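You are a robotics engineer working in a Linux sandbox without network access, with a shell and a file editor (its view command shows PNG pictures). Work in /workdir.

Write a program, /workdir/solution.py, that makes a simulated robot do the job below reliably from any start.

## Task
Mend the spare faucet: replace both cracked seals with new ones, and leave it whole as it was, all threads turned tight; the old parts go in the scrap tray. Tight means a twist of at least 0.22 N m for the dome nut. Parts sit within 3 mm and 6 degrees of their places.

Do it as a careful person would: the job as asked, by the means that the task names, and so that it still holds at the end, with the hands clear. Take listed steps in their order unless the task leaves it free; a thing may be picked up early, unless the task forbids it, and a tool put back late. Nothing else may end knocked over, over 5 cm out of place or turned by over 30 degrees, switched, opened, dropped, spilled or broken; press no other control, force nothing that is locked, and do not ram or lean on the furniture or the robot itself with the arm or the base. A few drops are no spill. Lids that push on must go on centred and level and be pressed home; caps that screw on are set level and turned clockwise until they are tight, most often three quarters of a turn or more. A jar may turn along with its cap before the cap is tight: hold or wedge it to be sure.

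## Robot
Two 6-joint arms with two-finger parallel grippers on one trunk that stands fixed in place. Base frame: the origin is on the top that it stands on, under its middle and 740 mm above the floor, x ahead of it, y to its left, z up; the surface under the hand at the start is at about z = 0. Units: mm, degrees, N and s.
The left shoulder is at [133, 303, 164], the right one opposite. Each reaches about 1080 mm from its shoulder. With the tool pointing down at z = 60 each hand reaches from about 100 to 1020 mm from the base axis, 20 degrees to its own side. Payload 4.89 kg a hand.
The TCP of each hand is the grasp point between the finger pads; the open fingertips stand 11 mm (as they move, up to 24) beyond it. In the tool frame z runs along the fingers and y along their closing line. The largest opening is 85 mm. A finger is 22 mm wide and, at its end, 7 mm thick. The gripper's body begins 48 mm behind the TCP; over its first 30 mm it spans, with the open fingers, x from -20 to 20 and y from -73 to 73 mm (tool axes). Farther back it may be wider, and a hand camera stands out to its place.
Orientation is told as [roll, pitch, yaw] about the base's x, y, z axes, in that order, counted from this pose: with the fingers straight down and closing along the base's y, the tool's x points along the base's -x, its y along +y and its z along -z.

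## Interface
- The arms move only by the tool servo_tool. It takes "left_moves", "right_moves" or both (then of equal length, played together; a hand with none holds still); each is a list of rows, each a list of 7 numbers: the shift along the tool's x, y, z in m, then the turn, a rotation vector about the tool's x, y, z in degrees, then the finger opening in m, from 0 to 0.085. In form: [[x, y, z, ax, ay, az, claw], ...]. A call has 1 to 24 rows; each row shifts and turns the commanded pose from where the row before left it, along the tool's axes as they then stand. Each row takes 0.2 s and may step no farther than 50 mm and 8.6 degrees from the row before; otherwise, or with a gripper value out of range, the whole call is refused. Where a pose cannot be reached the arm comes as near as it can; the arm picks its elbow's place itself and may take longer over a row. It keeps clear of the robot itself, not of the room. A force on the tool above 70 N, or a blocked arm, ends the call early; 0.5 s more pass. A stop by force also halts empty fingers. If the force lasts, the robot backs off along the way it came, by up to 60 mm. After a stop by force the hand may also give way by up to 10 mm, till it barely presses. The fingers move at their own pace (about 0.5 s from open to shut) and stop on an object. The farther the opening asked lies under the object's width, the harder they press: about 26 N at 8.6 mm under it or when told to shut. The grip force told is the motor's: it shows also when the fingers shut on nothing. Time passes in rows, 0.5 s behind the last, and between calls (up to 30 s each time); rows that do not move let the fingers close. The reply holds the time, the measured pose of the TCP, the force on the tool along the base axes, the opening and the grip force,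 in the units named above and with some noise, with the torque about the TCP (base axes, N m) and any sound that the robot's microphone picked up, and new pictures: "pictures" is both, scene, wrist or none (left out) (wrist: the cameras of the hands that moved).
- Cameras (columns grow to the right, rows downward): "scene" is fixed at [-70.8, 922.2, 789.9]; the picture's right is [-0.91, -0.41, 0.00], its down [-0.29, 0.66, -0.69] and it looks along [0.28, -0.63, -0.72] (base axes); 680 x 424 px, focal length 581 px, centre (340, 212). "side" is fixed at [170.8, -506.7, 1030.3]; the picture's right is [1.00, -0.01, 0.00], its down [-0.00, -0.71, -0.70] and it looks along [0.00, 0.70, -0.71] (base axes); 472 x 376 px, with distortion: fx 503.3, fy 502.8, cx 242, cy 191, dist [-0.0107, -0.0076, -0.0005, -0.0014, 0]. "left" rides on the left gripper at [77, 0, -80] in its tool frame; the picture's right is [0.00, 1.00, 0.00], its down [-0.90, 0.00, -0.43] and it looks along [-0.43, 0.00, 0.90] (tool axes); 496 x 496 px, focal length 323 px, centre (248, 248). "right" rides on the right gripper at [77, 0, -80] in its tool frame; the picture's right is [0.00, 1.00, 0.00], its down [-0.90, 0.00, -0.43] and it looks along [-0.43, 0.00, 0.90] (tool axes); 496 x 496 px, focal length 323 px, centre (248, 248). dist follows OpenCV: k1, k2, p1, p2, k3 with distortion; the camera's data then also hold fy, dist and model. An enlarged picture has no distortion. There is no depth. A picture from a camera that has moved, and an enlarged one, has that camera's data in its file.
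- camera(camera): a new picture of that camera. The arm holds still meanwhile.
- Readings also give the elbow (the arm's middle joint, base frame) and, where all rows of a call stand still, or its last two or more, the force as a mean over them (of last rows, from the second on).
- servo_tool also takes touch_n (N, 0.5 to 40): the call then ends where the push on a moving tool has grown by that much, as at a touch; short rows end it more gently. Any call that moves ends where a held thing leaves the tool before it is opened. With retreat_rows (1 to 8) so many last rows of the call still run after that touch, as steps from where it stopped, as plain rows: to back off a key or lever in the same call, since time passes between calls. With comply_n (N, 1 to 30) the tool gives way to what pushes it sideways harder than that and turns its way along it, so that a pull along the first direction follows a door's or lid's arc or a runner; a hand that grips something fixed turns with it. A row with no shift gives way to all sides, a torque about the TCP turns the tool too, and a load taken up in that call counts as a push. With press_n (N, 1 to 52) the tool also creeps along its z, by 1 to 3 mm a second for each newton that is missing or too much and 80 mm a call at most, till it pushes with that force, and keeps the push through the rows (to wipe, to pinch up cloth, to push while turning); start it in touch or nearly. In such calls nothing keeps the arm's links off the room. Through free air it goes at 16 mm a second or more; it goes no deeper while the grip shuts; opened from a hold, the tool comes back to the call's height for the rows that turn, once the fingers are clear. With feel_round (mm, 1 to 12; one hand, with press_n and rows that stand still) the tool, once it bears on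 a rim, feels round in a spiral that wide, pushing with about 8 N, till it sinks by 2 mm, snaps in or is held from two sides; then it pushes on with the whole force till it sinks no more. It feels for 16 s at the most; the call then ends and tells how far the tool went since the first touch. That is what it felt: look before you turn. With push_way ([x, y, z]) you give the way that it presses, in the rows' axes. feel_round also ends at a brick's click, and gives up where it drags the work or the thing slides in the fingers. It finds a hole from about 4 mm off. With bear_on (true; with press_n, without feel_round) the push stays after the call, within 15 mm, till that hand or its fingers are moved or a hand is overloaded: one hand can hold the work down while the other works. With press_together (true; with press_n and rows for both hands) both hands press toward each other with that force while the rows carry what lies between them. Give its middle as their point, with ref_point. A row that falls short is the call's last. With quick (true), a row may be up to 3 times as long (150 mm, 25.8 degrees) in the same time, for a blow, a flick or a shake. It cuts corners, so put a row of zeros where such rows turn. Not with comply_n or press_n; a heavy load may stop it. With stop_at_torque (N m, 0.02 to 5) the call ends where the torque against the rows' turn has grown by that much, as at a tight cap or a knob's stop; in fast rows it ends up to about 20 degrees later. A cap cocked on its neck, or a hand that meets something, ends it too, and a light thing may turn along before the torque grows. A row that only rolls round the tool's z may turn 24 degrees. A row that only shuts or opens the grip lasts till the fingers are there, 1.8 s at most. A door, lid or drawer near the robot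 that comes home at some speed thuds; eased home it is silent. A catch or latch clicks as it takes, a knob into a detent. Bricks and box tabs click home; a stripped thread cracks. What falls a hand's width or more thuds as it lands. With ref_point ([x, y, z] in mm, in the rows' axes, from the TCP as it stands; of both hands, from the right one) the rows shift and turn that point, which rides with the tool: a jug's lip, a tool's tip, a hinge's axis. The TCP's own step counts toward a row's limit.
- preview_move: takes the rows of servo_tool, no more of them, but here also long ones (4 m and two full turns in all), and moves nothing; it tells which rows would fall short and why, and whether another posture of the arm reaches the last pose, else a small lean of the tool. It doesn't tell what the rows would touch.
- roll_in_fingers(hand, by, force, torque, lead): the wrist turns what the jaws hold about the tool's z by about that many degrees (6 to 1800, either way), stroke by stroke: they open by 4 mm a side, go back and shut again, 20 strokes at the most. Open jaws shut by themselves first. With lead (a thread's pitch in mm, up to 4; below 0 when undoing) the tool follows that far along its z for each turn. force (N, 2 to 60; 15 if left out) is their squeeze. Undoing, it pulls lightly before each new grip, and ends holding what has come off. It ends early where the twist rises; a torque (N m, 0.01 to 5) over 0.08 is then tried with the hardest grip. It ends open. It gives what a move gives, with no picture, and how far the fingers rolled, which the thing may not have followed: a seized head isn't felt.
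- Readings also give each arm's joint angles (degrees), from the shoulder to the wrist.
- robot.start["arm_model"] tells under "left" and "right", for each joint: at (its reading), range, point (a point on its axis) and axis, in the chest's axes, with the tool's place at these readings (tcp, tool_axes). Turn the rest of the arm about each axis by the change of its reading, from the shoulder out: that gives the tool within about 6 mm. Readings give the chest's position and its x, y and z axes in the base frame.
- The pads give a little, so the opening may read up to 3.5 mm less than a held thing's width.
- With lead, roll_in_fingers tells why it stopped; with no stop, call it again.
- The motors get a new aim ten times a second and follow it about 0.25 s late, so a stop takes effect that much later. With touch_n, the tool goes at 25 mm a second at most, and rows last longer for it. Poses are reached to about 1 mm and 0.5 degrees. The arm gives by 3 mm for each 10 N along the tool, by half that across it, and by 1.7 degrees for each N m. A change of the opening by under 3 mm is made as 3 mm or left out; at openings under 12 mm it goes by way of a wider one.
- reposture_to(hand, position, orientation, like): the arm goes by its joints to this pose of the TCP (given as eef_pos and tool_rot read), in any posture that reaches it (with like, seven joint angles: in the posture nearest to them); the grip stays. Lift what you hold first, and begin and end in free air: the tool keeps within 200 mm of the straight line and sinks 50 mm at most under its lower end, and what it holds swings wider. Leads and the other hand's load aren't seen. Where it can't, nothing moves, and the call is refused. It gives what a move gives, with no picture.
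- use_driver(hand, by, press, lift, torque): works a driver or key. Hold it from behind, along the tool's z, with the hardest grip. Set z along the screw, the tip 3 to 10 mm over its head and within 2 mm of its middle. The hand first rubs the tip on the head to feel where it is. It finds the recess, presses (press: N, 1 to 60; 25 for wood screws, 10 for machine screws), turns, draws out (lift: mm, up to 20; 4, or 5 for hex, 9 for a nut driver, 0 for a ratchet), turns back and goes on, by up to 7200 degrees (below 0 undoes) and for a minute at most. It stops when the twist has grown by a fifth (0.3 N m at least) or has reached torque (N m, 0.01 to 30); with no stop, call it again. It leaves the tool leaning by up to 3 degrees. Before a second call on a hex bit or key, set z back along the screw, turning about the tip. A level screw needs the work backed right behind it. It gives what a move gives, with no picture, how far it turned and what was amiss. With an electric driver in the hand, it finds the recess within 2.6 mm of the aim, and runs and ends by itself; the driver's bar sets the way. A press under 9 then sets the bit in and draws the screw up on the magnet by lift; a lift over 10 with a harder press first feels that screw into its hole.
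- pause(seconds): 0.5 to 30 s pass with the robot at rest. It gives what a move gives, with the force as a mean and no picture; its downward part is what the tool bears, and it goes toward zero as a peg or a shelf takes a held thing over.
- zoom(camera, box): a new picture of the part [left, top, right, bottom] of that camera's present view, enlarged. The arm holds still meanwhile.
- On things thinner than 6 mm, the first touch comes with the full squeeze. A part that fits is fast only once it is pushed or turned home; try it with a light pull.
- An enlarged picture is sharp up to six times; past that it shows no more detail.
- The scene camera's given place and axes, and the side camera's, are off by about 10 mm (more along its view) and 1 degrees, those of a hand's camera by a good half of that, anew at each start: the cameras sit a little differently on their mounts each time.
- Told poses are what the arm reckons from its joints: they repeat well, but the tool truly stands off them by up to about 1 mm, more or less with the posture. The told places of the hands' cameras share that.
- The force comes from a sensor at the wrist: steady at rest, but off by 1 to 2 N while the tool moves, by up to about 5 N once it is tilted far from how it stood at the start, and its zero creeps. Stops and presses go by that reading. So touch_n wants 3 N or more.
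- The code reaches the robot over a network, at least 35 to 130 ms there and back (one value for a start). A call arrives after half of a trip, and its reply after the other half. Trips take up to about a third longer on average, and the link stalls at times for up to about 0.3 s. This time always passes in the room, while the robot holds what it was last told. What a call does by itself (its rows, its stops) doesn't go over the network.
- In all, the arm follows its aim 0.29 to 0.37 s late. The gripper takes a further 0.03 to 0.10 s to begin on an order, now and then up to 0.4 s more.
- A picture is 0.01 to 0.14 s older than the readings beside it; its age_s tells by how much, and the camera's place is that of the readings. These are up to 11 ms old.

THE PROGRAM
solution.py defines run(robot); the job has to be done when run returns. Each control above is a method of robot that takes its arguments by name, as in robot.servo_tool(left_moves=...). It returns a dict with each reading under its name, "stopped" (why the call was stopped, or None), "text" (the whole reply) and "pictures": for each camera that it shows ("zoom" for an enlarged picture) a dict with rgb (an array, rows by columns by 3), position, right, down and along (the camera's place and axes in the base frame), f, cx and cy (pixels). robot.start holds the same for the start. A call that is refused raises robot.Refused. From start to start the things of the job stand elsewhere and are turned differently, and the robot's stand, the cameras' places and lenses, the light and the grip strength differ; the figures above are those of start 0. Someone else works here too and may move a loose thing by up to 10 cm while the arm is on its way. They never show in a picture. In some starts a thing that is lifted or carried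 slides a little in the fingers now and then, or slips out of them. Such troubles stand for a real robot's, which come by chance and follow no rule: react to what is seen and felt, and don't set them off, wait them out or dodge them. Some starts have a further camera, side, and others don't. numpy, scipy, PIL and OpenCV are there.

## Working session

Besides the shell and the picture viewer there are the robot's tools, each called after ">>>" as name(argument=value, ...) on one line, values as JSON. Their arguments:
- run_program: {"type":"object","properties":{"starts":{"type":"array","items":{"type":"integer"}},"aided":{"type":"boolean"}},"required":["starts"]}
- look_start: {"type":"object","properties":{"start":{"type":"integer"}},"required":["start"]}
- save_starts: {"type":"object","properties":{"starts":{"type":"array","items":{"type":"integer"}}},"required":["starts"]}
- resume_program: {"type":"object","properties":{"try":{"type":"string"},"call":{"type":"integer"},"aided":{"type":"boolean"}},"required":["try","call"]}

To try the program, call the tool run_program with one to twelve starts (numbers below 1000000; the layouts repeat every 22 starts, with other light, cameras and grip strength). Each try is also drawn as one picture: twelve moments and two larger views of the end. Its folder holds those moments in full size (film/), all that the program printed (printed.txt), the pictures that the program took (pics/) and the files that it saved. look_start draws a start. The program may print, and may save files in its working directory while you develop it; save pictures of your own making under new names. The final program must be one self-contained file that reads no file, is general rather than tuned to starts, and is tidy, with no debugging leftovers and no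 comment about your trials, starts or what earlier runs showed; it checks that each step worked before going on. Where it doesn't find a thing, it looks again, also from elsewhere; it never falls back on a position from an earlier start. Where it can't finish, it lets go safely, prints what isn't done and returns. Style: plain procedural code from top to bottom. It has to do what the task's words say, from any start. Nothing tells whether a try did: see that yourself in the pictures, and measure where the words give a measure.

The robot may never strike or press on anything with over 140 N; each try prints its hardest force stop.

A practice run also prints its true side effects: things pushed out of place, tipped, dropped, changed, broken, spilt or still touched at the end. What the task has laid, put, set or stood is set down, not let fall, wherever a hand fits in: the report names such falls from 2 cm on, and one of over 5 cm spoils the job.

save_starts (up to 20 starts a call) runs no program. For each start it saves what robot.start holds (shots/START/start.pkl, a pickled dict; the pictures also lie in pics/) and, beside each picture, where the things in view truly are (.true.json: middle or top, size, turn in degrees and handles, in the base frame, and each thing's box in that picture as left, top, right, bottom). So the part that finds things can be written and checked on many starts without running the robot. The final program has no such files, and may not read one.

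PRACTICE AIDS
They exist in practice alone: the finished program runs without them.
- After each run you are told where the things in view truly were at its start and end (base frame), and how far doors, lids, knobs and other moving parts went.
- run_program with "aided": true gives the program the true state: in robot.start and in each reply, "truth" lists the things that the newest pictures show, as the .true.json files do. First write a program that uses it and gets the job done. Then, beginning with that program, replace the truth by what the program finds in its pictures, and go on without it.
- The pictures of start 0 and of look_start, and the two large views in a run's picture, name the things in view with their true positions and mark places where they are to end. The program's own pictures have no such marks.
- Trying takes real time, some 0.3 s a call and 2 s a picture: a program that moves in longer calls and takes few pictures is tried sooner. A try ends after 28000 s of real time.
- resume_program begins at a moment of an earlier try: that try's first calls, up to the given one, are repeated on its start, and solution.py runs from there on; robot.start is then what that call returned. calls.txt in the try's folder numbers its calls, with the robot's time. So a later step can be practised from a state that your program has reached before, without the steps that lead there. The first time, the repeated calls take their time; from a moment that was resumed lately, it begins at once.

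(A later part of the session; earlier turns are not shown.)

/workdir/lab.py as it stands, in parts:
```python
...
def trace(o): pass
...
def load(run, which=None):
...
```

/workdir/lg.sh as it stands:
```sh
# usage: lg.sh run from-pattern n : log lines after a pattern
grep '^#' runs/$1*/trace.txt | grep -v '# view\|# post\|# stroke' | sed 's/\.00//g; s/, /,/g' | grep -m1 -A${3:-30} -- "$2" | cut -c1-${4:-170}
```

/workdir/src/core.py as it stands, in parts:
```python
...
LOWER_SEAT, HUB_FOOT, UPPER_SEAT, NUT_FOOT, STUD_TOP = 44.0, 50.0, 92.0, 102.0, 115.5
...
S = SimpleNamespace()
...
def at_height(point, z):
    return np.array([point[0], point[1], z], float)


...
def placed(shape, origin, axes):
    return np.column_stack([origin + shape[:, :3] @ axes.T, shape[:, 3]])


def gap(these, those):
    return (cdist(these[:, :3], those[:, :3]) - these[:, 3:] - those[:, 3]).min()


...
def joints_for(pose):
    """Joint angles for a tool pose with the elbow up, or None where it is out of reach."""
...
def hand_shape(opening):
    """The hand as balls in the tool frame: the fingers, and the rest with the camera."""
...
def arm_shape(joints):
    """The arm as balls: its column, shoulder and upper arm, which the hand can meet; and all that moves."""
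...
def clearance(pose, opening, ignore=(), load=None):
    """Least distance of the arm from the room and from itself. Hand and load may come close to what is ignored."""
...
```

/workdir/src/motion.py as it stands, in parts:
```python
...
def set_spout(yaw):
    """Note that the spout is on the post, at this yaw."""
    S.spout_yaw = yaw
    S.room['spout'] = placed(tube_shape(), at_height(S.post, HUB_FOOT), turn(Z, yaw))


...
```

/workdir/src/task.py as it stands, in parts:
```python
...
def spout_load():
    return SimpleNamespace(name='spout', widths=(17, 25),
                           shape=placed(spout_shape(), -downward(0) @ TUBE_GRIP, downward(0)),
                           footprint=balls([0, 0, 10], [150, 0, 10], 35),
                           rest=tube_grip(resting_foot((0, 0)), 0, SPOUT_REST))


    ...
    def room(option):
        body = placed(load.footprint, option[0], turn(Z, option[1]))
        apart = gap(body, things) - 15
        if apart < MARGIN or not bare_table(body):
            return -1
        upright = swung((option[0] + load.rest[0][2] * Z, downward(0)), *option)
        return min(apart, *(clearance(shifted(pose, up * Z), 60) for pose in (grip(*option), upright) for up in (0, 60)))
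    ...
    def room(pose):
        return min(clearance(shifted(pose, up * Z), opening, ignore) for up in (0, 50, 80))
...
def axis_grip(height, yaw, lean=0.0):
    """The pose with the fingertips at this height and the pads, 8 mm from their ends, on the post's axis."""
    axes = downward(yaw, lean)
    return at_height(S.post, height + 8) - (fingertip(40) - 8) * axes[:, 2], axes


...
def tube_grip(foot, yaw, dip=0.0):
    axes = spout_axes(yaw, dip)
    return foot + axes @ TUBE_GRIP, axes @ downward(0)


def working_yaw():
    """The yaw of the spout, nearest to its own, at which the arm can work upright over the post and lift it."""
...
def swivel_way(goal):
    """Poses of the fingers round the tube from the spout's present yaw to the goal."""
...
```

View /workdir/runs/056_start0/film.png

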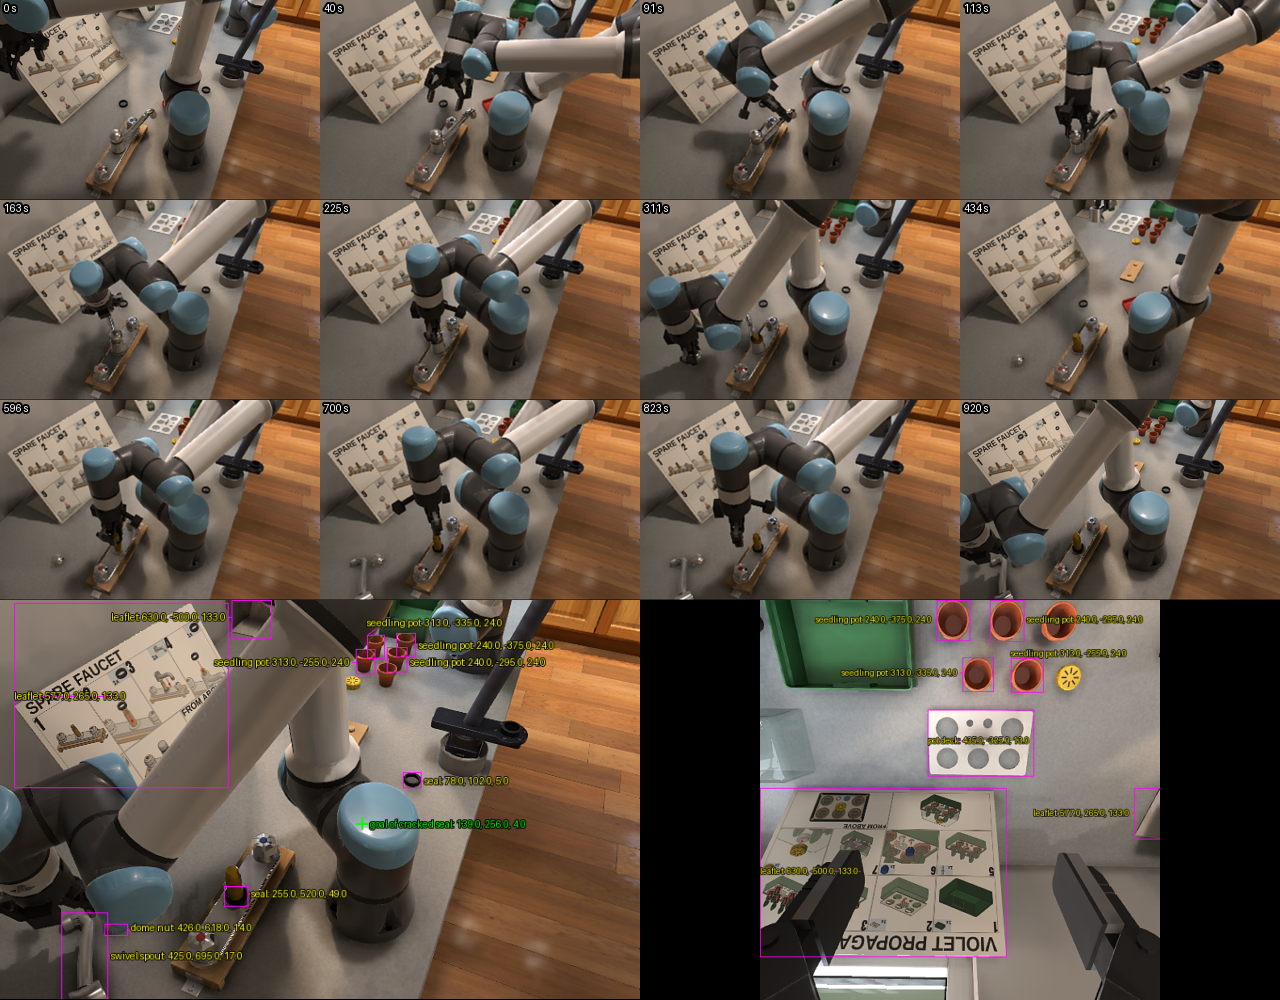

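```bash
cd /workdir && cat > tl.sh <<'EOF'
# usage: tl.sh run pattern before after [nth]: raw trace round a pattern
f=$(ls runs/$1/trace.txt); n=$(grep -n -- "$2" $f | sed -n ${5:-1}p | cut -d: -f1); sed -n "$((n-$3)),$((n+$4))p" $f | sed 's/, /,/g; s/ T\[[^]]*\]//; s/ q[-0-9.]*//' | cut -c1-${W:-175}
EOF
sh tl.sh 056_start0 'take the spout off 0' 0 18; echo; sh tl.sh 056_start0 'spout slipped' 14 3; sh tl.sh 056_start0 'take the spout off 1' 9 0
```

```text
# == take the spout off 0 383.90
385.5 p[167.2,227.1,165.0] r[-0.2,-4.4,134.9] F[0.3,-0.4,1.0] w43.9/0.2 e[0.2,-1.0,0.2]  
391.1 p[294.4,395.7,161.8] r[1.0,1.5,8.0] F[0.3,-0.8,0.5] w43.9/0.1 e[0.1,-0.8,1.1]  
393.8 p[292.9,484.1,159.8] r[0.0,1.5,-41.8] F[0.6,-1.0,0.3] w43.9/0.0 e[0.2,-0.5,-0.0]  
394.9 p[292.6,485.0,124.4] r[0.2,2.0,-41.8] F[0.2,-0.4,0.7] w43.9/0.1 e[-0.0,-0.4,0.2]  
397.0 p[292.8,485.4,89.1] r[0.2,2.0,-41.7] F[0.2,-0.5,1.1] w43.9/0.0 e[0.2,-0.0,-0.1] {'touch_n': 5} 
398.3 p[292.8,485.3,89.1] r[0.2,2.0,-41.7] F[0.7,-1.2,1.0] w20.9/26.0 e[0.2,-0.1,-0.1]  
399.9 p[292.4,485.9,90.7] r[0.1,0.3,-41.7] F[2.8,-2.8,-2.2] w20.9/26.0 e[0.8,-0.4,-1.8]  
404.2 p[290.7,487.3,162.7] r[0.0,0.0,-41.8] F[0.5,-0.2,-2.3] w21.1/26.0 e[-0.9,1.0,1.2] {'touch_n': 15} 
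405.1 p[290.7,487.4,187.4] r[0.0,0.0,-41.8] F[0.3,-0.1,-2.0] w21.1/25.4 e[0.0,0.1,-0.3]  
# park spout [480.6,745.9,0.0] -30
409.2 p[530.2,717.1,83.7] r[-0.1,12.7,-30.1] F[0.1,-0.5,-1.6] w21.1/25.8 e[-0.5,0.1,-0.2]  
410.4 p[530.0,717.3,57.5] r[-0.1,12.7,-30.1] F[-0.1,-0.2,-1.3] w21.1/25.8 e[-0.7,0.3,-0.4]  
412.3 p[530.3,717.7,45.6] r[-0.1,12.5,-30.1] F[0.2,-0.4,-0.9] w21.1/25.7 e[-0.4,0.7,3.7] {'touch_n': 4} stopped in row 5 (left hand): the force on the tool changed by as much
413.4 p[530.6,716.9,85.3] r[-0.1,12.5,-30.1] F[0.4,-0.9,-2.1] w21.1/25.8 e[0.3,-0.8,-0.3]  
# TROUBLE the spout did not come to rest [530.6,716.9,85.3]
416.7 p[530.7,717.2,185.1] r[-0.1,12.5,-30.1] F[0.1,-0.4,-2.0] w21.1/25.6 e[0.4,-0.5,-0.4]  
# park spout [557.4,694.6,0.0] -30
419.6 p[607.2,665.5,82.8] r[0.1,13.4,-29.9] F[0.1,0.0,-1.1] w21.1/25.7 e[-0.4,-0.2,-1.1]  

627.9 p[521.9,835.8,184.1] r[0.1,25.5,0.1] F[0.8,-0.1,1.1] w54.7/0.0 e[-0.6,0.9,0.4]  
# view 36 [521.9,835.8,184.1]
631.4 p[475.5,795.2,182.4] r[-0.1,-4.5,75.1] F[1.0,-1.2,0.5] w54.7/0.0 e[-1.1,0.9,0.6]  
# view 37 [475.5,795.2,182.4]
#   sight spout [[[441.00,851.00],330,0.47,True,False],[[441.00,851.00],330,0.47,True,False]]
# located spout [441.3,851.1,0.0] 329.78 0.47 [TRUE,[510.00,811.00,28.00],-31.00,13]
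636.0 p[491.1,822.3,104.2] r[0.1,13.3,-29.9] F[0.6,-1.1,1.3] w54.7/0.2 e[-0.3,0.4,0.3]  
# view 38 [491.1,822.3,104.2]
# again spout [-5.9,2.0,0.0] 0.35 1.00
637.1 p[491.8,821.9,68.9] r[0.1,13.3,-29.9] F[1.1,-0.7,1.0] w54.5/0.0 e[0.4,-0.0,0.0]  
639.5 p[491.7,822.5,33.8] r[0.1,13.3,-29.9] F[0.4,-0.8,1.2] w54.7/0.1 e[0.3,0.6,-0.1] {'touch_n': 5} 
640.8 p[491.8,822.5,34.1] r[0.2,13.3,-29.9] F[0.5,-0.7,2.2] w20.9/25.6 e[0.4,0.6,0.2]  
642.5 p[492.0,821.9,83.7] r[0.2,13.3,-29.9] F[0.8,-0.5,-1.8] w20.9/25.8 e[0.6,-0.0,-0.2]  
644.6 p[418.7,693.7,183.4] r[-0.5,8.1,-34.4] F[0.5,-0.7,0.6] w0.0/21.2 e[127.1,207.4,-4.1]  stopped in row 7 (left hand): the held thing left the tool; the comman | heard: thu
# TROUBLE the spout slipped out of the fingers [418.7,693.7,183.4]
645.7 p[418.8,693.8,183.4] r[-0.6,8.0,-34.4] F[0.5,-0.5,0.7] w6.0/0.1 e[0.1,0.1,0.0]  
646.8 p[418.8,693.8,183.4] r[-0.6,8.0,-34.4] F[0.7,-0.5,0.8] w43.9/0.1 e[0.1,0.1,0.0]  
648.0 p[424.9,690.0,233.3] r[-0.5,8.0,-34.4] F[0.9,-1.2,0.8] w43.9/0.2 e[0.1,-0.1,0.4]  
451.0 p[557.6,677.5,343.5] r[-0.1,13.2,-40.6] F[0.5,-0.7,-1.4] w21.1/25.9 e[1.0,-0.1,-0.8]  
454.1 p[494.6,819.2,83.9] r[0.0,13.1,-30.1] F[0.3,-0.8,-1.0] w21.1/25.3 e[0.4,-1.1,0.2]  
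455.2 p[494.0,819.9,58.2] r[-0.1,13.1,-30.1] F[0.1,-0.5,-1.0] w21.1/26.1 e[-0.5,0.1,0.3]  
457.0 p[494.2,820.3,47.7] r[-0.1,13.0,-30.1] F[0.1,-1.0,1.5] w21.1/25.4 e[-0.3,0.5,5.8] {'touch_n': 4} stopped in row 5 (left hand): the force on the tool changed by as much
458.1 p[493.8,819.9,87.6] r[-0.1,13.1,-30.1] F[0.4,-1.1,-1.5] w21.1/25.4 e[-0.4,-0.4,-0.1]  
460.8 p[494.2,820.0,47.8] r[-0.1,13.1,-30.1] F[0.3,-0.5,-1.2] w21.1/25.7 e[0.0,-0.3,32.8] {'touch_n': 4} stopped in row 11 (left hand): the force on the tool changed by as muc
461.9 p[494.2,820.1,47.8] r[-0.1,13.1,-30.1] F[0.1,-0.6,1.1] w26.4/0.1 e[0.0,0.1,0.0]  
463.0 p[494.2,820.1,47.8] r[-0.1,13.1,-30.1] F[-0.1,-0.7,1.3] w44.4/0.0 e[0.0,0.1,0.0]  
464.1 p[504.3,814.1,96.8] r[0.0,13.1,-30.1] F[0.2,-0.6,0.8] w44.4/0.1 e[0.3,-0.3,0.3]  
# == take the spout off 1 464.10
```

```bash
cd /workdir && sh lg.sh 056_start1 'put the dome nut on' 50 | grep -v sight; sh tl.sh 056_start1 'spout does not swivel' 16 2; echo; sh lg.sh 056_start3 'look over' 60 | grep -v sight | head -32
```

```text
# == put the dome nut on 0 683.10
# located nut [432.7,722.0,0.0] 0 0.44 [TRUE,[428,721,14],27,0]
# again nut [-4.0,-0.6,0.0] 0.48 1
# nut met the stud at [-0.3,0.0,5.5]
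# stack 124.76
# == tighten the dome nut 0 800.10
# swivel -84.29 -113.03 [-8,-8,180] 16.16
# swivelled -109.06 [7.1,-2.4,0.5]
# TROUBLE the spout does not swivel [219.6,513.0,119.8]
# == tighten the dome nut 1 817.20
# spout -109 0.90 3
# loosen 0 45 105
# twist [0.47,0.19,0]
# twist [0.19,0.03,0.31]
# twist [0.24,0.02,0.05]
# twist [0.53,0.10,0.03]
# twist [0.38,0.11,0.44]
# twist [0.56,0.02,0.19]
# twist [0.14,0.52,0.29]
# twist [0.54,0.28,0.48]
# TROUBLE the nut does not come loose [255.3,619.7,124.1]
# == tighten the dome nut 2 969.60
# spout -109 1.10 3
# loosen 0 45 105
# twist [0.41,0.45,0.28]
# twist [0.26,0.25,0.15]
# twist [0.34,0.05,0.24]
# twist [0.38,0.34,0.25]
# twist [0.31,0.16,0.10]
# twist [0.19,0.01,0.25]
# twist [0.19,0.33,0.28]
# twist [0.04,0.43,0.29]
# TROUBLE the nut does not come loose [254.3,619.0,123.2]
# == tighten the dome nut 3 1123.30
# spout -109 1.07 3
# loosen 0 45 105
# twist [0.04,0.37,0.51]
# twist [0.23,0.40,0.51]
# twist [0.28,0.08,0.24]
# twist [0.34,0.21,0.25]
# twist [0.17,0.42,0.28]
# twist [0.23,0.30,0.19]
# twist [0.04,0.03,0.18]
# spout -109 1.03 3
# swivel -109 -113.03 [-8,-8,180] 17.46
# swivelled -110.98 [14.7,-3.7,0.8]
# tighten True 58.70 [-0.7,0.0,1.3]
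#   then [0.21,-0.03,-0.18]
# tighten True 58.80 [0.0,0.4,0.5]
795.1 p[254.8,619.5,160.4] r[-0.2,0.5,60.1] F[-0.5,0.0,0.7] w54.0/0.1 e[-0.4,-0.4,-0.1]  
796.3 p[254.8,619.6,160.3] r[-0.3,0.5,60.1] F[-0.3,-0.1,0.8] w29.3/0.0 e[-0.4,-0.3,-0.2]  
798.1 p[254.8,619.7,147.5] r[-0.3,0.5,60.1] F[-0.3,0.6,1.4] w29.3/1.0 e[-0.4,-0.2,37.8] {'touch_n': 4.0} stopped in row 6 (left hand): the force on the tool changed by as much
# stack 124.76
799.1 p[255.1,619.8,152.8] r[-0.3,0.5,60.1] F[-0.1,0.1,0.6] w29.3/0.1 e[0.3,0.1,0.3]  
800.1 p[255.1,619.9,170.4] r[-0.2,0.4,60.1] F[-0.1,0.2,0.2] w29.3/0.0 e[0.3,0.2,-0.1]  
# == tighten the dome nut 0 800.10
# swivel -84.29 -113.03 [-8,-8,180] 16.16
801.4 p[255.2,620.0,170.3] r[-0.2,0.3,60.1] F[-0.2,0.2,0.3] w37.9/0.0 e[0.4,0.3,-0.2]  
803.8 p[272.6,529.2,165.2] r[8.1,24.8,95.7] F[-0.8,2.0,0.3] w37.9/0.1 e[-0.0,-0.1,-0.1]  
804.8 p[271.1,521.8,148.9] r[8.0,24.8,95.6] F[-0.8,1.2,0.6] w37.9/0.1 e[0.2,0.3,-0.3]  
806.9 p[267.3,507.3,120.0] r[8.0,24.8,95.6] F[-1.0,1.4,0.6] w37.9/0.0 e[-0.5,-0.5,-0.5] {'touch_n': 5} 
808.1 p[267.3,507.4,119.9] r[8.0,24.8,95.6] F[-0.9,1.7,0.5] w23.9/0.1 e[-0.5,-0.4,-0.6]  
811.5 p[218.6,513.6,119.7] r[7.3,24.6,67.8] F[2.7,-1.5,1.0] w24.8/1.9 e[6.3,-1.9,-0.8] {'touch_n': 20} stopped in row 10 (left hand): the force on the tool changed by as muc
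813.2 p[219.6,513.0,119.8] r[7.1,24.3,68.3] F[7.1,-2.4,0.5] w20.9/17.3 e[1.0,-0.6,0.1]  
# swivelled -109.06 [7.1,-2.4,0.5]
# TROUBLE the spout does not swivel [219.6,513.0,119.8]
814.8 p[219.6,513.0,119.7] r[7.3,24.3,68.2] F[-0.7,1.1,0.5] w25.6/0.1 e[1.0,-0.6,0.0]  
816.0 p[219.6,513.0,119.7] r[7.3,24.3,68.2] F[-0.8,1.1,0.3] w43.5/0.0 e[1.0,-0.6,0.0]  

# == look over the table 0 3.10
# faucet 10 [-3.7,5.8,7.3,0.4,-0.1,0.5,256.5,418.7,76.6,257.2,618.7,76.6]
# spout -114 2.97 7
# leaflet [424.0,325.6,0.0] -94.16 0.34 0.50
# faucet 19 [-1.7,5.7,8.0,0.4,-0.4,0.5,256.1,418.6,76.3,256.7,618.7,76.5]
# spout -114 5.10 12
# places {tray: [[161.6,298.7,0.0]],new seal: [[341.4,34.9,0.0],[145.0,143.3,0.0]]}
# == find the scrap tray 0 55.90
# located tray [163.1,297.2,0.0] 172.40 0.71 [TRUE,[162,296,4],-8,None]
# in tray []
# == note where the spout points 0 79.90
# swivel -114 -114 [-32,-32,0] 20
# felt -113.86
# == ease the dome nut 0 100.40
# loosen 26 -77.50 -17.50
# twist [0.06,0.01,0.01]
# twist [0,0.02,0.01]
# TROUBLE there is no room for the hand [261.2,516.6,169.8]
# == ease the dome nut 1 147.50
# loosen 26 -80 -20
# twist [0.05,0.01,0]
# twist [0.02,0.01,0.03]
# TROUBLE there is no room for the hand [263.2,516.7,170.2]
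# == ease the dome nut 2 196.30
# loosen 26 -80 -20
# twist [0.03,0.02,0.07]
# twist [0.03,0.05,0.05]
# TROUBLE there is no room for the hand [261.1,516.5,169.3]
# == ease the dome nut 3 244.90
# loosen 26 -80 -20
# twist [0.02,0.04,0]
# twist [0.07,0.04,0.06]
```

```bash
cd /workdir && f=runs/056_start1/trace.txt; grep -n -m1 -A48 'note where' $f | sed 's/, /,/g' | cut -c1-150 | grep -v '^.*# post' | sed -n '2,48p' | awk 'NR<10 || NR>28'; echo; n=$(grep -n 'spout does not swivel' $f | cut -d: -f1); sed -n "$((n-4)),$((n-1))p;$((n+18)),$((n+30))p" $f | sed 's/, /,/g' | cut -c1-150
```

```text
63-# swivel -114.00 -114.00 [-8,-8,180] 17.62
64-75.9 p[248.6,379.2,165.5] r[-0.1,-4.5,179.9] F[0.0,0.1,0.3] T[-0.01,0.0,0.01] w38.4/0.0 q-28.1 e[0.0,0.4,0.7]  
65-80.9 p[225.6,532.9,166.2] r[8.0,24.9,66.0] F[-0.3,0.7,-0.2] T[-0.1,-0.01,0.04] w38.4/0.0 q-64.9 e[-0.3,0.6,0.9]  
66-81.9 p[220.2,527.5,150.2] r[8.0,24.9,66.1] F[-0.5,0.9,0.0] T[-0.12,-0.03,0.07] w38.4/0.1 q-65.5 e[-0.4,1.1,1.0]  
67-84.1 p[210.9,515.5,120.5] r[8.0,24.9,66.0] F[-0.1,0.8,0.0] T[-0.1,0.0,0.04] w38.4/0.0 q-66.3 e[-0.2,-0.5,0.0] {'touch_n': 5} 
68-85.3 p[210.9,515.4,120.5] r[8.0,24.9,66.0] F[-0.2,1.2,0.2] T[-0.15,-0.02,0.06] w38.4/0.0 q-66.3 e[-0.2,-0.6,0.0]  
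69-86.5 p[210.7,515.6,120.6] r[8.1,24.9,66.1] F[-1.2,1.5,0.7] T[-0.06,-0.05,-0.08] w20.0/29.6 q-66.3 e[-0.4,-0.4,0.1]  
70-87.7 p[210.8,515.6,120.6] r[8.1,24.9,66.2] F[-1.7,2.2,0.8] T[-0.19,-0.05,0.29] w20.0/29.4 q-66.3 e[-0.3,-0.4,0.1]  
71-88.7 p[210.8,515.6,120.6] r[8.1,24.9,66.2] F[-1.3,1.7,0.8] T[-0.15,0.01,0.32] w20.0/30.1 q-66.3 e[-0.0,-0.5,0.1]  
92-# twist [0.02,0.03,0.05]
93-115.2 p[255.4,619.8,122.8] r[0.3,-0.1,105.0] F[-0.2,0.0,0.3] T[-0.01,-0.02,0.0] w54.0/0.0 q-74.0 e[0.2,0.0,-1.2]  
94-117.6 p[255.5,619.8,122.7] r[0.1,0.1,45.0] F[-0.3,0.2,0.2] T[-0.04,-0.04,0.01] w54.5/0.1 q-74.2 e[0.2,-0.3,-1.3]  
95-118.8 p[255.4,619.8,122.7] r[0.1,0.1,45.1] F[-0.4,0.4,0.0] T[-0.07,-0.05,0.02] w54.5/0.0 q-74.2 e[-0.1,0.0,0.0]  
96-120.7 p[255.3,620.0,123.0] r[0.1,0.1,45.1] F[-0.4,-1.5,1.7] T[0.23,0.13,-0.03] w39.6/29.4 q-74.2 e[-0.2,0.2,0.3]  
97-121.8 p[255.3,620.0,123.0] r[0.1,0.1,45.1] F[-0.2,2.9,0.2] T[-0.36,-0.1,0.05] w39.6/29.4 q-74.2 e[-0.2,0.2,0.3]  
98-122.8 p[255.3,620.0,123.0] r[0.1,0.1,45.1] F[-0.6,0.1,1.3] T[-0.1,0.04,0.04] w39.6/29.8 q-74.2 e[-0.0,0.0,0.3]  
99-124.0 p[255.3,620.0,123.0] r[0.1,0.1,45.1] F[0.2,0.8,0.2] T[-0.06,-0.09,-0.02] w39.6/29.9 q-74.2 e[-0.0,0.0,0.3]  
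101-129.0 p[255.2,620.0,123.3] r[0.0,0.2,105.0] F[0.6,-0.4,0.3] T[0.13,0.21,-0.05] w39.6/29.7 q-74.4 e[-0.2,-0.0,0.3]  
102-130.2 p[255.2,620.0,123.3] r[0.0,0.1,105.0] F[0.5,0.0,0.2] T[0.03,0.05,-0.04] w39.6/29.3 q-74.4 e[-0.2,-0.0,0.3]  
103-131.4 p[255.2,620.0,123.3] r[0.0,0.1,105.0] F[0.2,0.4,0.1] T[-0.12,-0.13,-0.03] w39.6/29.1 q-74.4 e[-0.2,-0.0,0.3]  
104-132.5 p[255.2,620.0,123.3] r[0.0,0.1,105.0] F[0.3,0.3,-0.1] T[-0.12,-0.12,-0.03] w39.6/30.0 q-74.4 e[-0.2,-0.0,0.3]  
105-# twist [0.04,0.03,0.03]
106-133.7 p[255.3,620.0,123.2] r[0.0,0.1,105.0] F[0.2,0.0,-0.2] T[0.01,0.03,0.0] w54.5/0.1 q-74.4 e[-0.1,-0.0,0.2]  
107-134.9 p[255.1,620.1,171.1] r[-0.1,0.1,105.0] F[0.1,0.5,-0.4] T[-0.1,0.03,-0.02] w54.5/0.0 q-74.4 e[-0.3,0.1,0.6]  
108-# swivel -114.03 -84.03 [-16,0,180] 16.35
109-136.2 p[255.1,620.1,171.2] r[0.0,0.1,105.0] F[0.3,0.6,-0.6] T[-0.09,0.05,-0.01] w38.4/0.0 q-74.4 e[-0.3,0.1,0.7]  
110-139.1 p[232.6,528.6,163.8] r[15.9,24.8,66.0] F[-0.2,1.3,0.4] T[-0.12,-0.03,0.08] w38.4/0.1 q-56.7 e[-0.1,-0.1,0.0]  

808.1 p[267.3,507.4,119.9] r[8.0,24.8,95.6] F[-0.9,1.7,0.5] T[-0.18,-0.1,0.07] w23.9/0.1 q-66.1 e[-0.5,-0.4,-0.6]  
811.5 p[218.6,513.6,119.7] r[7.3,24.6,67.8] F[2.7,-1.5,1.0] T[-0.08,-0.14,0.1] w24.8/1.9 q-65.9 e[6.3,-1.9,-0.8] {'touch_n': 20} stopped in row 10 (le
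813.2 p[219.6,513.0,119.8] r[7.1,24.3,68.3] F[7.1,-2.4,0.5] T[-0.07,-0.03,0.31] w20.9/17.3 q-66.0 e[1.0,-0.6,0.1]  
# swivelled -109.06 [7.1,-2.4,0.5]
840.1 p[254.8,619.6,124.1] r[0.0,0.1,44.7] F[-1.2,0.3,1.0] T[-0.14,-0.3,-0.46] w39.2/29.6 q-74.4 e[-0.4,-0.3,0.3]  
841.3 p[254.8,619.6,124.0] r[0.0,0.1,44.7] F[-0.8,-0.3,1.0] T[0.07,0.07,0.16] w39.2/29.2 q-74.4 e[-0.4,-0.3,0.2]  
# post [255.1,619.9,0.0]
846.3 p[255.2,619.8,123.7] r[0.0,0.1,104.0] F[-0.7,0.2,0.6] T[-0.05,-0.01,-0.5] w39.6/29.8 q-74.3 e[0.0,-0.1,-0.3]  
847.5 p[255.2,619.7,123.6] r[0.0,0.0,104.4] F[-0.7,0.2,0.4] T[-0.04,-0.12,-0.47] w39.6/29.5 q-74.4 e[0.0,-0.1,-0.1]  
848.7 p[255.2,619.7,123.6] r[0.0,0.1,104.5] F[-1.0,-0.1,0.6] T[-0.03,-0.3,-0.19] w39.6/29.2 q-74.4 e[0.0,-0.1,-0.1]  
849.9 p[255.2,619.7,123.6] r[0.0,0.1,104.5] F[-0.8,-1.0,0.5] T[0.04,-0.23,0.0] w39.6/29.4 q-74.4 e[0.0,-0.1,-0.1]  
# twist [0.47,0.19,0.00]
851.1 p[254.4,620.7,123.5] r[0.0,0.1,105.0] F[0.0,0.0,0.4] T[0.0,-0.01,-0.02] w54.5/0.1 q-74.6 e[-0.8,0.9,-0.2]  
853.5 p[254.5,620.6,123.3] r[0.0,0.1,45.1] F[-0.3,0.3,0.7] T[-0.06,-0.05,0.0] w54.5/0.0 q-74.5 e[-0.6,0.8,-0.4]  
854.7 p[254.5,620.6,123.3] r[0.0,0.1,45.2] F[-0.4,0.1,0.8] T[-0.03,-0.06,-0.01] w54.5/0.0 q-74.5 e[0.0,0.0,0.0]  
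856.5 p[255.1,619.9,123.7] r[-0.1,0.0,45.1] F[-1.2,0.8,0.9] T[-0.35,-0.16,-0.17] w39.2/29.5 q-74.4 e[0.6,-0.7,0.4]  
857.7 p[255.1,619.9,123.7] r[0.0,0.0,45.0] F[-1.0,0.4,0.2] T[-0.09,-0.08,-0.33] w39.2/29.4 q-74.4 e[0.6,-0.7,0.4]  
```

View /workdir/runs/056_start1/film.png

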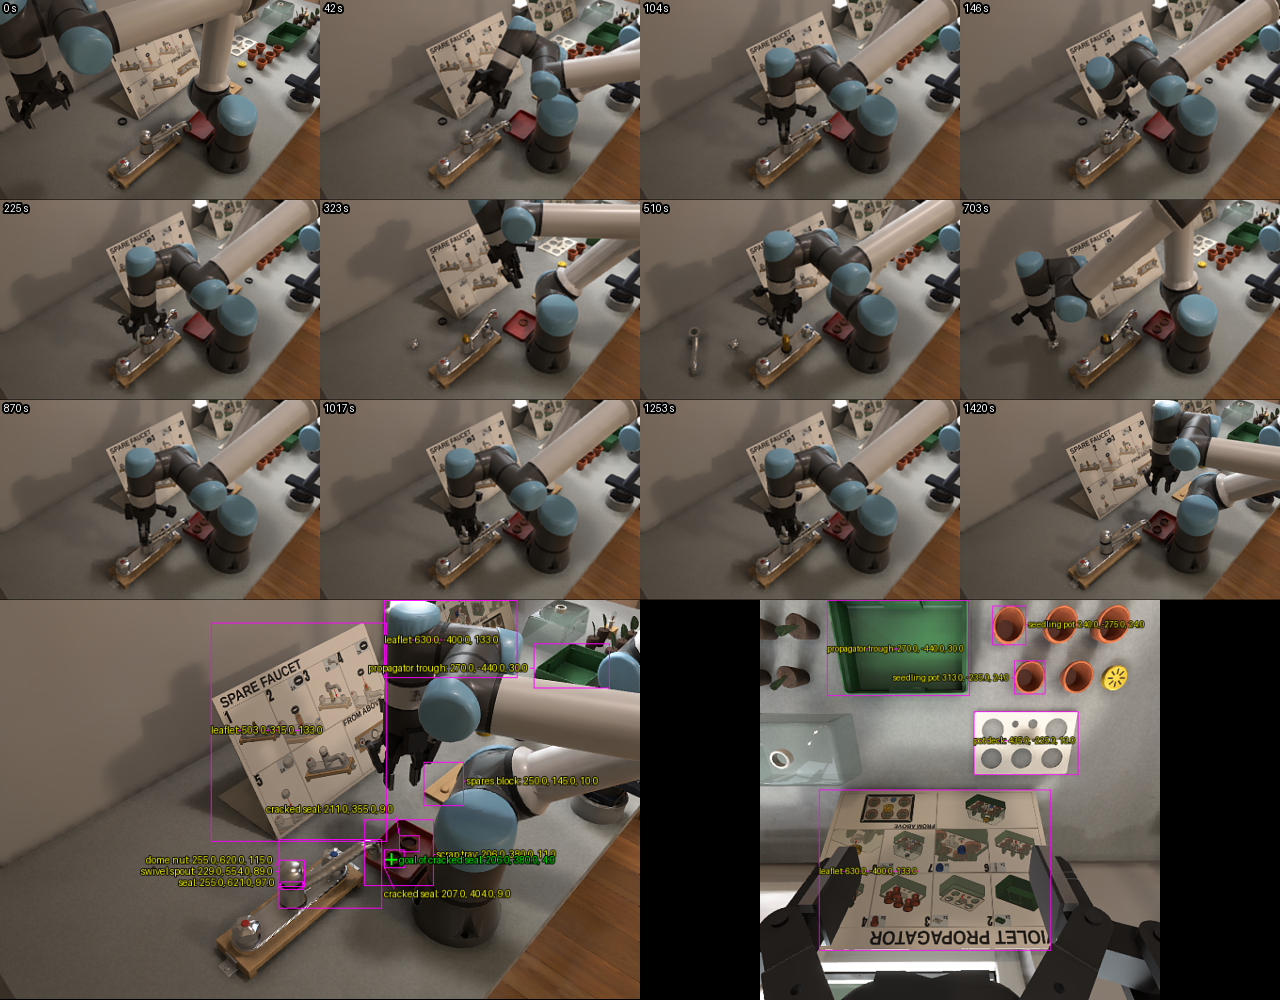

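```bash
cd /workdir && f=runs/056_start1/trace.txt; grep '# stroke' $f; n=$(grep -n '# stroke' $f | tail -1 | cut -d: -f1); sed -n "$((n-2)),$((n+10))p" $f | sed 's/, /,/g' | cut -c1-220; for r in 055_start2 056_start4 056_start5 056_start6; do grep '# stroke' runs/$r/trace.txt | tail -1;  n=$(grep -n '# stroke' runs/$r/trace.txt | tail -1 | cut -d: -f1); sed -n "$((n-1))p;$((n+4)),$((n+5))p" runs/$r/trace.txt | sed 's/, /,/g' | cut -c1-120;  grep '# tighten\|# swivel' runs/$r/trace.txt | tail -7 | tr '\n' ' '; echo; done
```

```text
# stroke [0.0, -0.2, 4.4] [0.04, -0.06, 0.02] [2.4, 1.3, 2.8] False
# stroke [-0.2, 0.4, 3.9] [0.05, -0.07, 0.01] [-0.9, -1.4, 3.3] False
# stroke [-0.5, -0.1, 3.4] [-0.01, -0.05, 0.03] [-3.3, 1.9, 3.7] False
# stroke [0.1, 0.1, 2.3] [0.16, -0.08, 0.02] [-0.8, -2.2, 4.8] False
# stroke [-0.5, 0.3, 1.8] [0.00, -0.09, 0.12] [-6.1, -0.9, 3.7] False
# stroke [0.6, -0.1, 0.4] [-0.05, -0.06, -0.57] [0.1, 0.5, 0.7] True
780.1 p[255.7,620.1,125.2] r[0.1,0.0,-177.1] F[-0.1,1.0,0.0] T[-0.34,-0.11,0.06] w39.2/29.2 q-74.3 e[0.5,0.2,-0.9]  
781.4 p[255.8,619.8,124.7] r[0.1,0.0,157.8] F[0.1,0.5,0.7] T[-0.05,-0.06,-0.57] w39.6/29.8 q-74.2 e[0.6,-0.1,-1.4] {'press_n': 4,'stop_at_torque': 0.2} stopped in row 4 (left hand): the torque grew by the amount asked; t
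# stroke [0.6,-0.1,0.4] [-0.05,-0.06,-0.57] [0.1,0.5,0.7] True
782.5 p[255.8,619.9,124.7] r[0.1,0.0,161.3] F[-0.3,-0.1,0.3] T[0.0,-0.06,-0.02] w54.0/0.1 q-74.2 e[0.0,0.1,0.0]  
785.5 p[255.9,619.9,125.1] r[-0.1,-0.1,-32.9] F[-0.1,0.0,0.1] T[0.0,-0.02,-0.02] w54.0/0.1 q-74.2 e[0.1,0.1,0.4]  
786.5 p[254.7,619.7,125.0] r[-0.1,-0.1,-33.3] F[-0.1,-0.1,0.4] T[0.02,-0.03,-0.01] w54.0/0.0 q-74.5 e[-0.5,-0.2,0.3]  
788.4 p[255.0,619.9,125.3] r[0.0,-0.1,-33.3] F[0.3,0.7,2.9] T[-0.24,0.06,0.05] w39.6/30.0 q-74.5 e[-0.2,0.0,0.6]  
790.2 p[255.2,620.0,124.8] r[0.1,-0.1,46.1] F[-0.7,0.7,0.6] T[-0.01,-0.05,-0.42] w40.0/29.6 q-74.3 e[0.0,0.1,-0.2]  
791.4 p[255.2,620.0,124.8] r[0.1,-0.1,46.7] F[-0.2,-0.2,0.4] T[0.02,-0.03,-0.01] w54.0/0.1 q-74.3 e[0.0,0.0,0.0]  
792.5 p[255.1,619.8,171.1] r[0.1,-0.2,46.7] F[-0.2,0.0,0.4] T[0.01,-0.05,-0.04] w54.0/0.1 q-74.4 e[-0.1,-0.2,0.6]  
794.1 p[255.2,619.8,171.0] r[0.1,-0.1,60.7] F[-0.2,-0.1,0.5] T[-0.01,-0.03,-0.02] w54.0/0.0 q-74.3 e[0.0,-0.1,0.5]  
795.1 p[254.8,619.5,160.4] r[-0.2,0.5,60.1] F[-0.5,0.0,0.7] T[0.0,-0.08,0.01] w54.0/0.1 q-74.5 e[-0.4,-0.4,-0.1]  
796.3 p[254.8,619.6,160.3] r[-0.3,0.5,60.1] F[-0.3,-0.1,0.8] T[0.01,-0.05,-0.01] w29.3/0.0 q-74.5 e[-0.4,-0.3,-0.2]  
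# stroke [0.1, -0.1, -0.8] [-0.02, -0.05, -0.15] [0.9, 1.4, 1.1] True
725.5 p[255.6,519.3,123.5] r[-0.3,0.0,-5.0] F[0.9,1.4,1.1] T[-0.02,-0.05,-0.15] w39.1/27.3 q-64.8 e[0.1,-0.1,-1.8] {'pre
731.8 p[255.3,519.8,124.8] r[0.5,0.0,-99.7] F[-0.2,-1.1,3.5] T[0.0,0.04,-0.12] w39.7/27.9 q-65.4 e[-0.2,0.4,0.5]  
733.6 p[254.7,519.5,124.9] r[0.2,-0.4,-20.1] F[-0.7,1.4,0.1] T[-0.27,-0.01,-0.03] w39.7/27.3 q-65.4 e[-0.8,0.1,0.3]  
# swivel -41.82 -112.73 [0, -32, 180] 12.28 # swivelled -112.77 [0.2, 1.3, -0.1] # tighten False -0.07 [-2.5, -1.0, -0.2] # tighten True 29.24 [-1.2, 0.6, -0.5] # tighten True 52.80 [-0.9, 0.0, -0.1] # tighten True 53.24 [-0.8, 0.0, 1.0] # swivel -112.77 -112.77 [-32, -32, 0] 19.19 
# stroke [0.0, 0.3, 3.4] [-0.30, -0.06, -0.48] [0.8, 2.0, -0.2] True
799.7 p[255.0,519.9,127.7] r[0.1,0.0,0.9] F[0.8,2.0,-0.2] T[-0.3,-0.06,-0.48] w39.6/30.7 q-64.7 e[0.0,0.3,-1.2] {'press_
805.5 p[254.9,519.8,128.0] r[0.1,0.3,-99.6] F[0.4,-0.8,0.2] T[0.05,-0.04,0.42] w39.6/30.8 q-64.9 e[-0.1,0.2,0.3]  
807.2 p[255.0,519.9,128.3] r[0.0,0.1,-19.8] F[1.1,0.4,0.5] T[-0.19,0.28,-0.04] w39.2/31.2 q-64.7 e[0.0,0.3,0.3]  
# swivel -53.61 -112.62 [-8, -32, 180] 11.56 # swivelled -112.48 [2.0, 1.6, 2.0] # tighten False 0.33 [-0.2, 1.7, -1.1] # tighten True 50.30 [1.0, 2.0, 0.6] # tighten True 58.64 [0.7, 1.8, 0.5] # tighten True 59.40 [-0.8, 3.9, 0.9] # swivel -112.48 -112.48 [-32, -32, 0] 19.03 
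# stroke [0.2, 0.2, -1.5] [0.01, -0.06, -0.27] [-0.3, 0.2, -0.5] True
784.4 p[255.4,519.9,122.8] r[-0.1,0.1,-2.6] F[-0.3,0.2,-0.5] T[0.01,-0.06,-0.27] w39.6/26.9 q-64.6 e[0.2,0.2,-1.6] {'pre
790.1 p[255.3,519.7,124.4] r[0.0,-0.4,-99.9] F[0.0,-0.1,-0.5] T[-0.08,-0.12,0.0] w39.9/26.6 q-64.9 e[0.1,-0.0,0.1]   | s
791.8 p[255.4,519.8,124.6] r[-0.2,-0.3,-19.8] F[2.7,-2.3,1.9] T[0.34,-0.23,-0.04] w39.3/24.1 q-65.1 e[0.2,0.1,-0.0]   | 
# swivel -41.98 -112.56 [-8, -32, 180] 12.07 # swivelled -111.84 [0.5, 0.5, -1.2] # tighten False 0.24 [0.6, -1.0, -0.2] # tighten True 57.78 [0.1, 0.6, -1.6] # tighten True 51.80 [-0.1, 0.7, -0.9] # tighten True 44.89 [-1.3, -0.7, 0.9] # swivel -111.84 -111.84 [-32, -32, 0] 18.72 
# stroke [0.1, -0.3, 0.0] [0.05, -0.04, -0.23] [-0.3, -0.3, 0.2] True
601.4 p[255.1,619.6,124.3] r[0.0,0.1,166.9] F[-0.3,-0.3,0.2] T[0.05,-0.04,-0.23] w39.8/25.5 q-74.4 e[0.1,-0.3,-0.9] {'pr
608.3 p[254.8,619.7,124.1] r[0.0,0.2,-32.7] F[1.2,3.2,-0.1] T[-0.32,0.12,-0.07] w39.4/25.9 q-74.2 e[-0.2,-0.2,-0.2]  
610.9 p[254.8,619.6,124.4] r[0.1,0.2,47.2] F[-0.8,-0.4,0.3] T[0.2,0.13,0.03] w39.4/25.1 q-74.2 e[-0.2,-0.3,-0.2]  
# tighten True 43.10 [0.6, 0.4, -0.1] # tighten True 59.30 [-1.0, 0.3, 0.1] # tighten False 0.70 [0.7, 0.0, -0.5] # tighten False 0.60 [-1.3, -1.3, 0.1] # tighten False 0.80 [0.9, -0.4, 0.0] # tighten True 1.30 [-0.5, -0.6, 0.1] # swivel -112.91 -112.91 [-8, -8, 180] 17.30 
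```

```bash
cd /workdir && cat >> lab.py <<'EOF'
def why(pose, opening, ignore=(), load=None):
    joints = joints_for(pose)
    if joints is None: return 'noIK'
    near, arm = arm_shape(joints)
    fingers, hand = (placed(shape, *pose) for shape in hand_shape(opening))
    moving = np.vstack([fingers, hand] + ([] if load is None else [placed(load, *pose)]))
    d={'self':gap(moving, near) - 24,'table':(hand[:, 2] - hand[:, 3]).min()}
    for name, shape in S.room.items():
        for part,b in (('shoulder',arm[:2]),('upper',arm[2:13]),('far',arm[13:])): d[name+'/'+part]=gap(b,shape)
        if name not in ignore: d[name+'/hand']=gap(moving,shape)
    return [(k,round(v)) for k,v in sorted(d.items(),key=lambda kv:kv[1])[:3]], round(joints[0])
def stage(run,k=-1):
    K,V=load(run,()); S.room=dict(K[k]['room']); S.post=at_height(S.room['post'][0],0); S.failures=0; S.home=S.spout_yaw=-114.; S.load=None
    S.now={'left_eef_pos':[300,400,300],'left_tool_rot':[0,0,0]}; return K
EOF
cat > t6.py <<'EOF'
exec(open('lab.py').read())
stage('runs/056_start3')
for yaw in range(-114,60,12):
    set_spout(yaw)
    over = np.sort([clearance(axis_grip(UPPER_SEAT, way), 54, ('post', 'spout')) for way in range(0, 360, 30)])
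    del S.room['spout']
    print(yaw, over[6].round(), [why(tube_grip(at_height(S.post, HUB_FOOT + up), yaw), 40, ('post', 'faucet'), spout_load().shape)[0][0] for up in (0, 45, 90)])
set_spout(-114.)
def log(*a): print(*a)
g=working_yaw(); print(g)
for g in (-78,-72,-66,-60,-54,-48):
    try: swivel_way(g)
    except Trouble as e: print(g,e)
EOF
python t6.py
```

```text
-114 -35.0 ['n', 'n', 'n']
-102 -26.0 [('self', -28), ('self', -55), ('self', -57)]
-90 -5.0 [('mast/upper', -11), ('mast/upper', -24), ('mast/upper', -26)]
-78 21.0 [('mast/upper', 4), ('mast/upper', -11), ('mast/upper', -15)]
-66 24.0 [('mast/upper', 22), ('mast/upper', 4), ('mast/upper', -4)]
-54 24.0 [('leaflet/hand', 3), ('mast/upper', 19), ('mast/upper', 10)]
-42 24.0 [('leaflet/hand', -13), ('leaflet/hand', 6), ('mast/upper', 21)]
-30 24.0 [('leaflet/hand', -19), ('leaflet/hand', -10), ('leaflet/hand', 11)]
-18 24.0 [('leaflet/hand', -21), ('leaflet/hand', -16), ('leaflet/hand', 2)]
-6 24.0 [('leaflet/hand', -19), ('leaflet/hand', -17), ('leaflet/hand', -1)]
6 24.0 [('leaflet/hand', -21), ('leaflet/hand', -19), ('leaflet/hand', 0)]
18 24.0 [('leaflet/hand', 1), ('leaflet/hand', 5), ('leaflet/hand', 18)]
30 24.0 [('leaflet/hand', 29), ('leaflet/hand', 37), ('faucet/shoulder', 45)]
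42 24.0 [('self', 38), ('faucet/shoulder', 41), ('faucet/shoulder', 41)]
54 24.0 [('self', 31), ('faucet/shoulder', 37), ('faucet/shoulder', 37)]Traceback (most recent call last):
  File "/workdir/t6.py", line 10, in <module>
    g=working_yaw(); print(g)
  File "<string>", line 419, in working_yaw
  File "<string>", line 185, in roomiest
Trouble: there is no room for the hand
```

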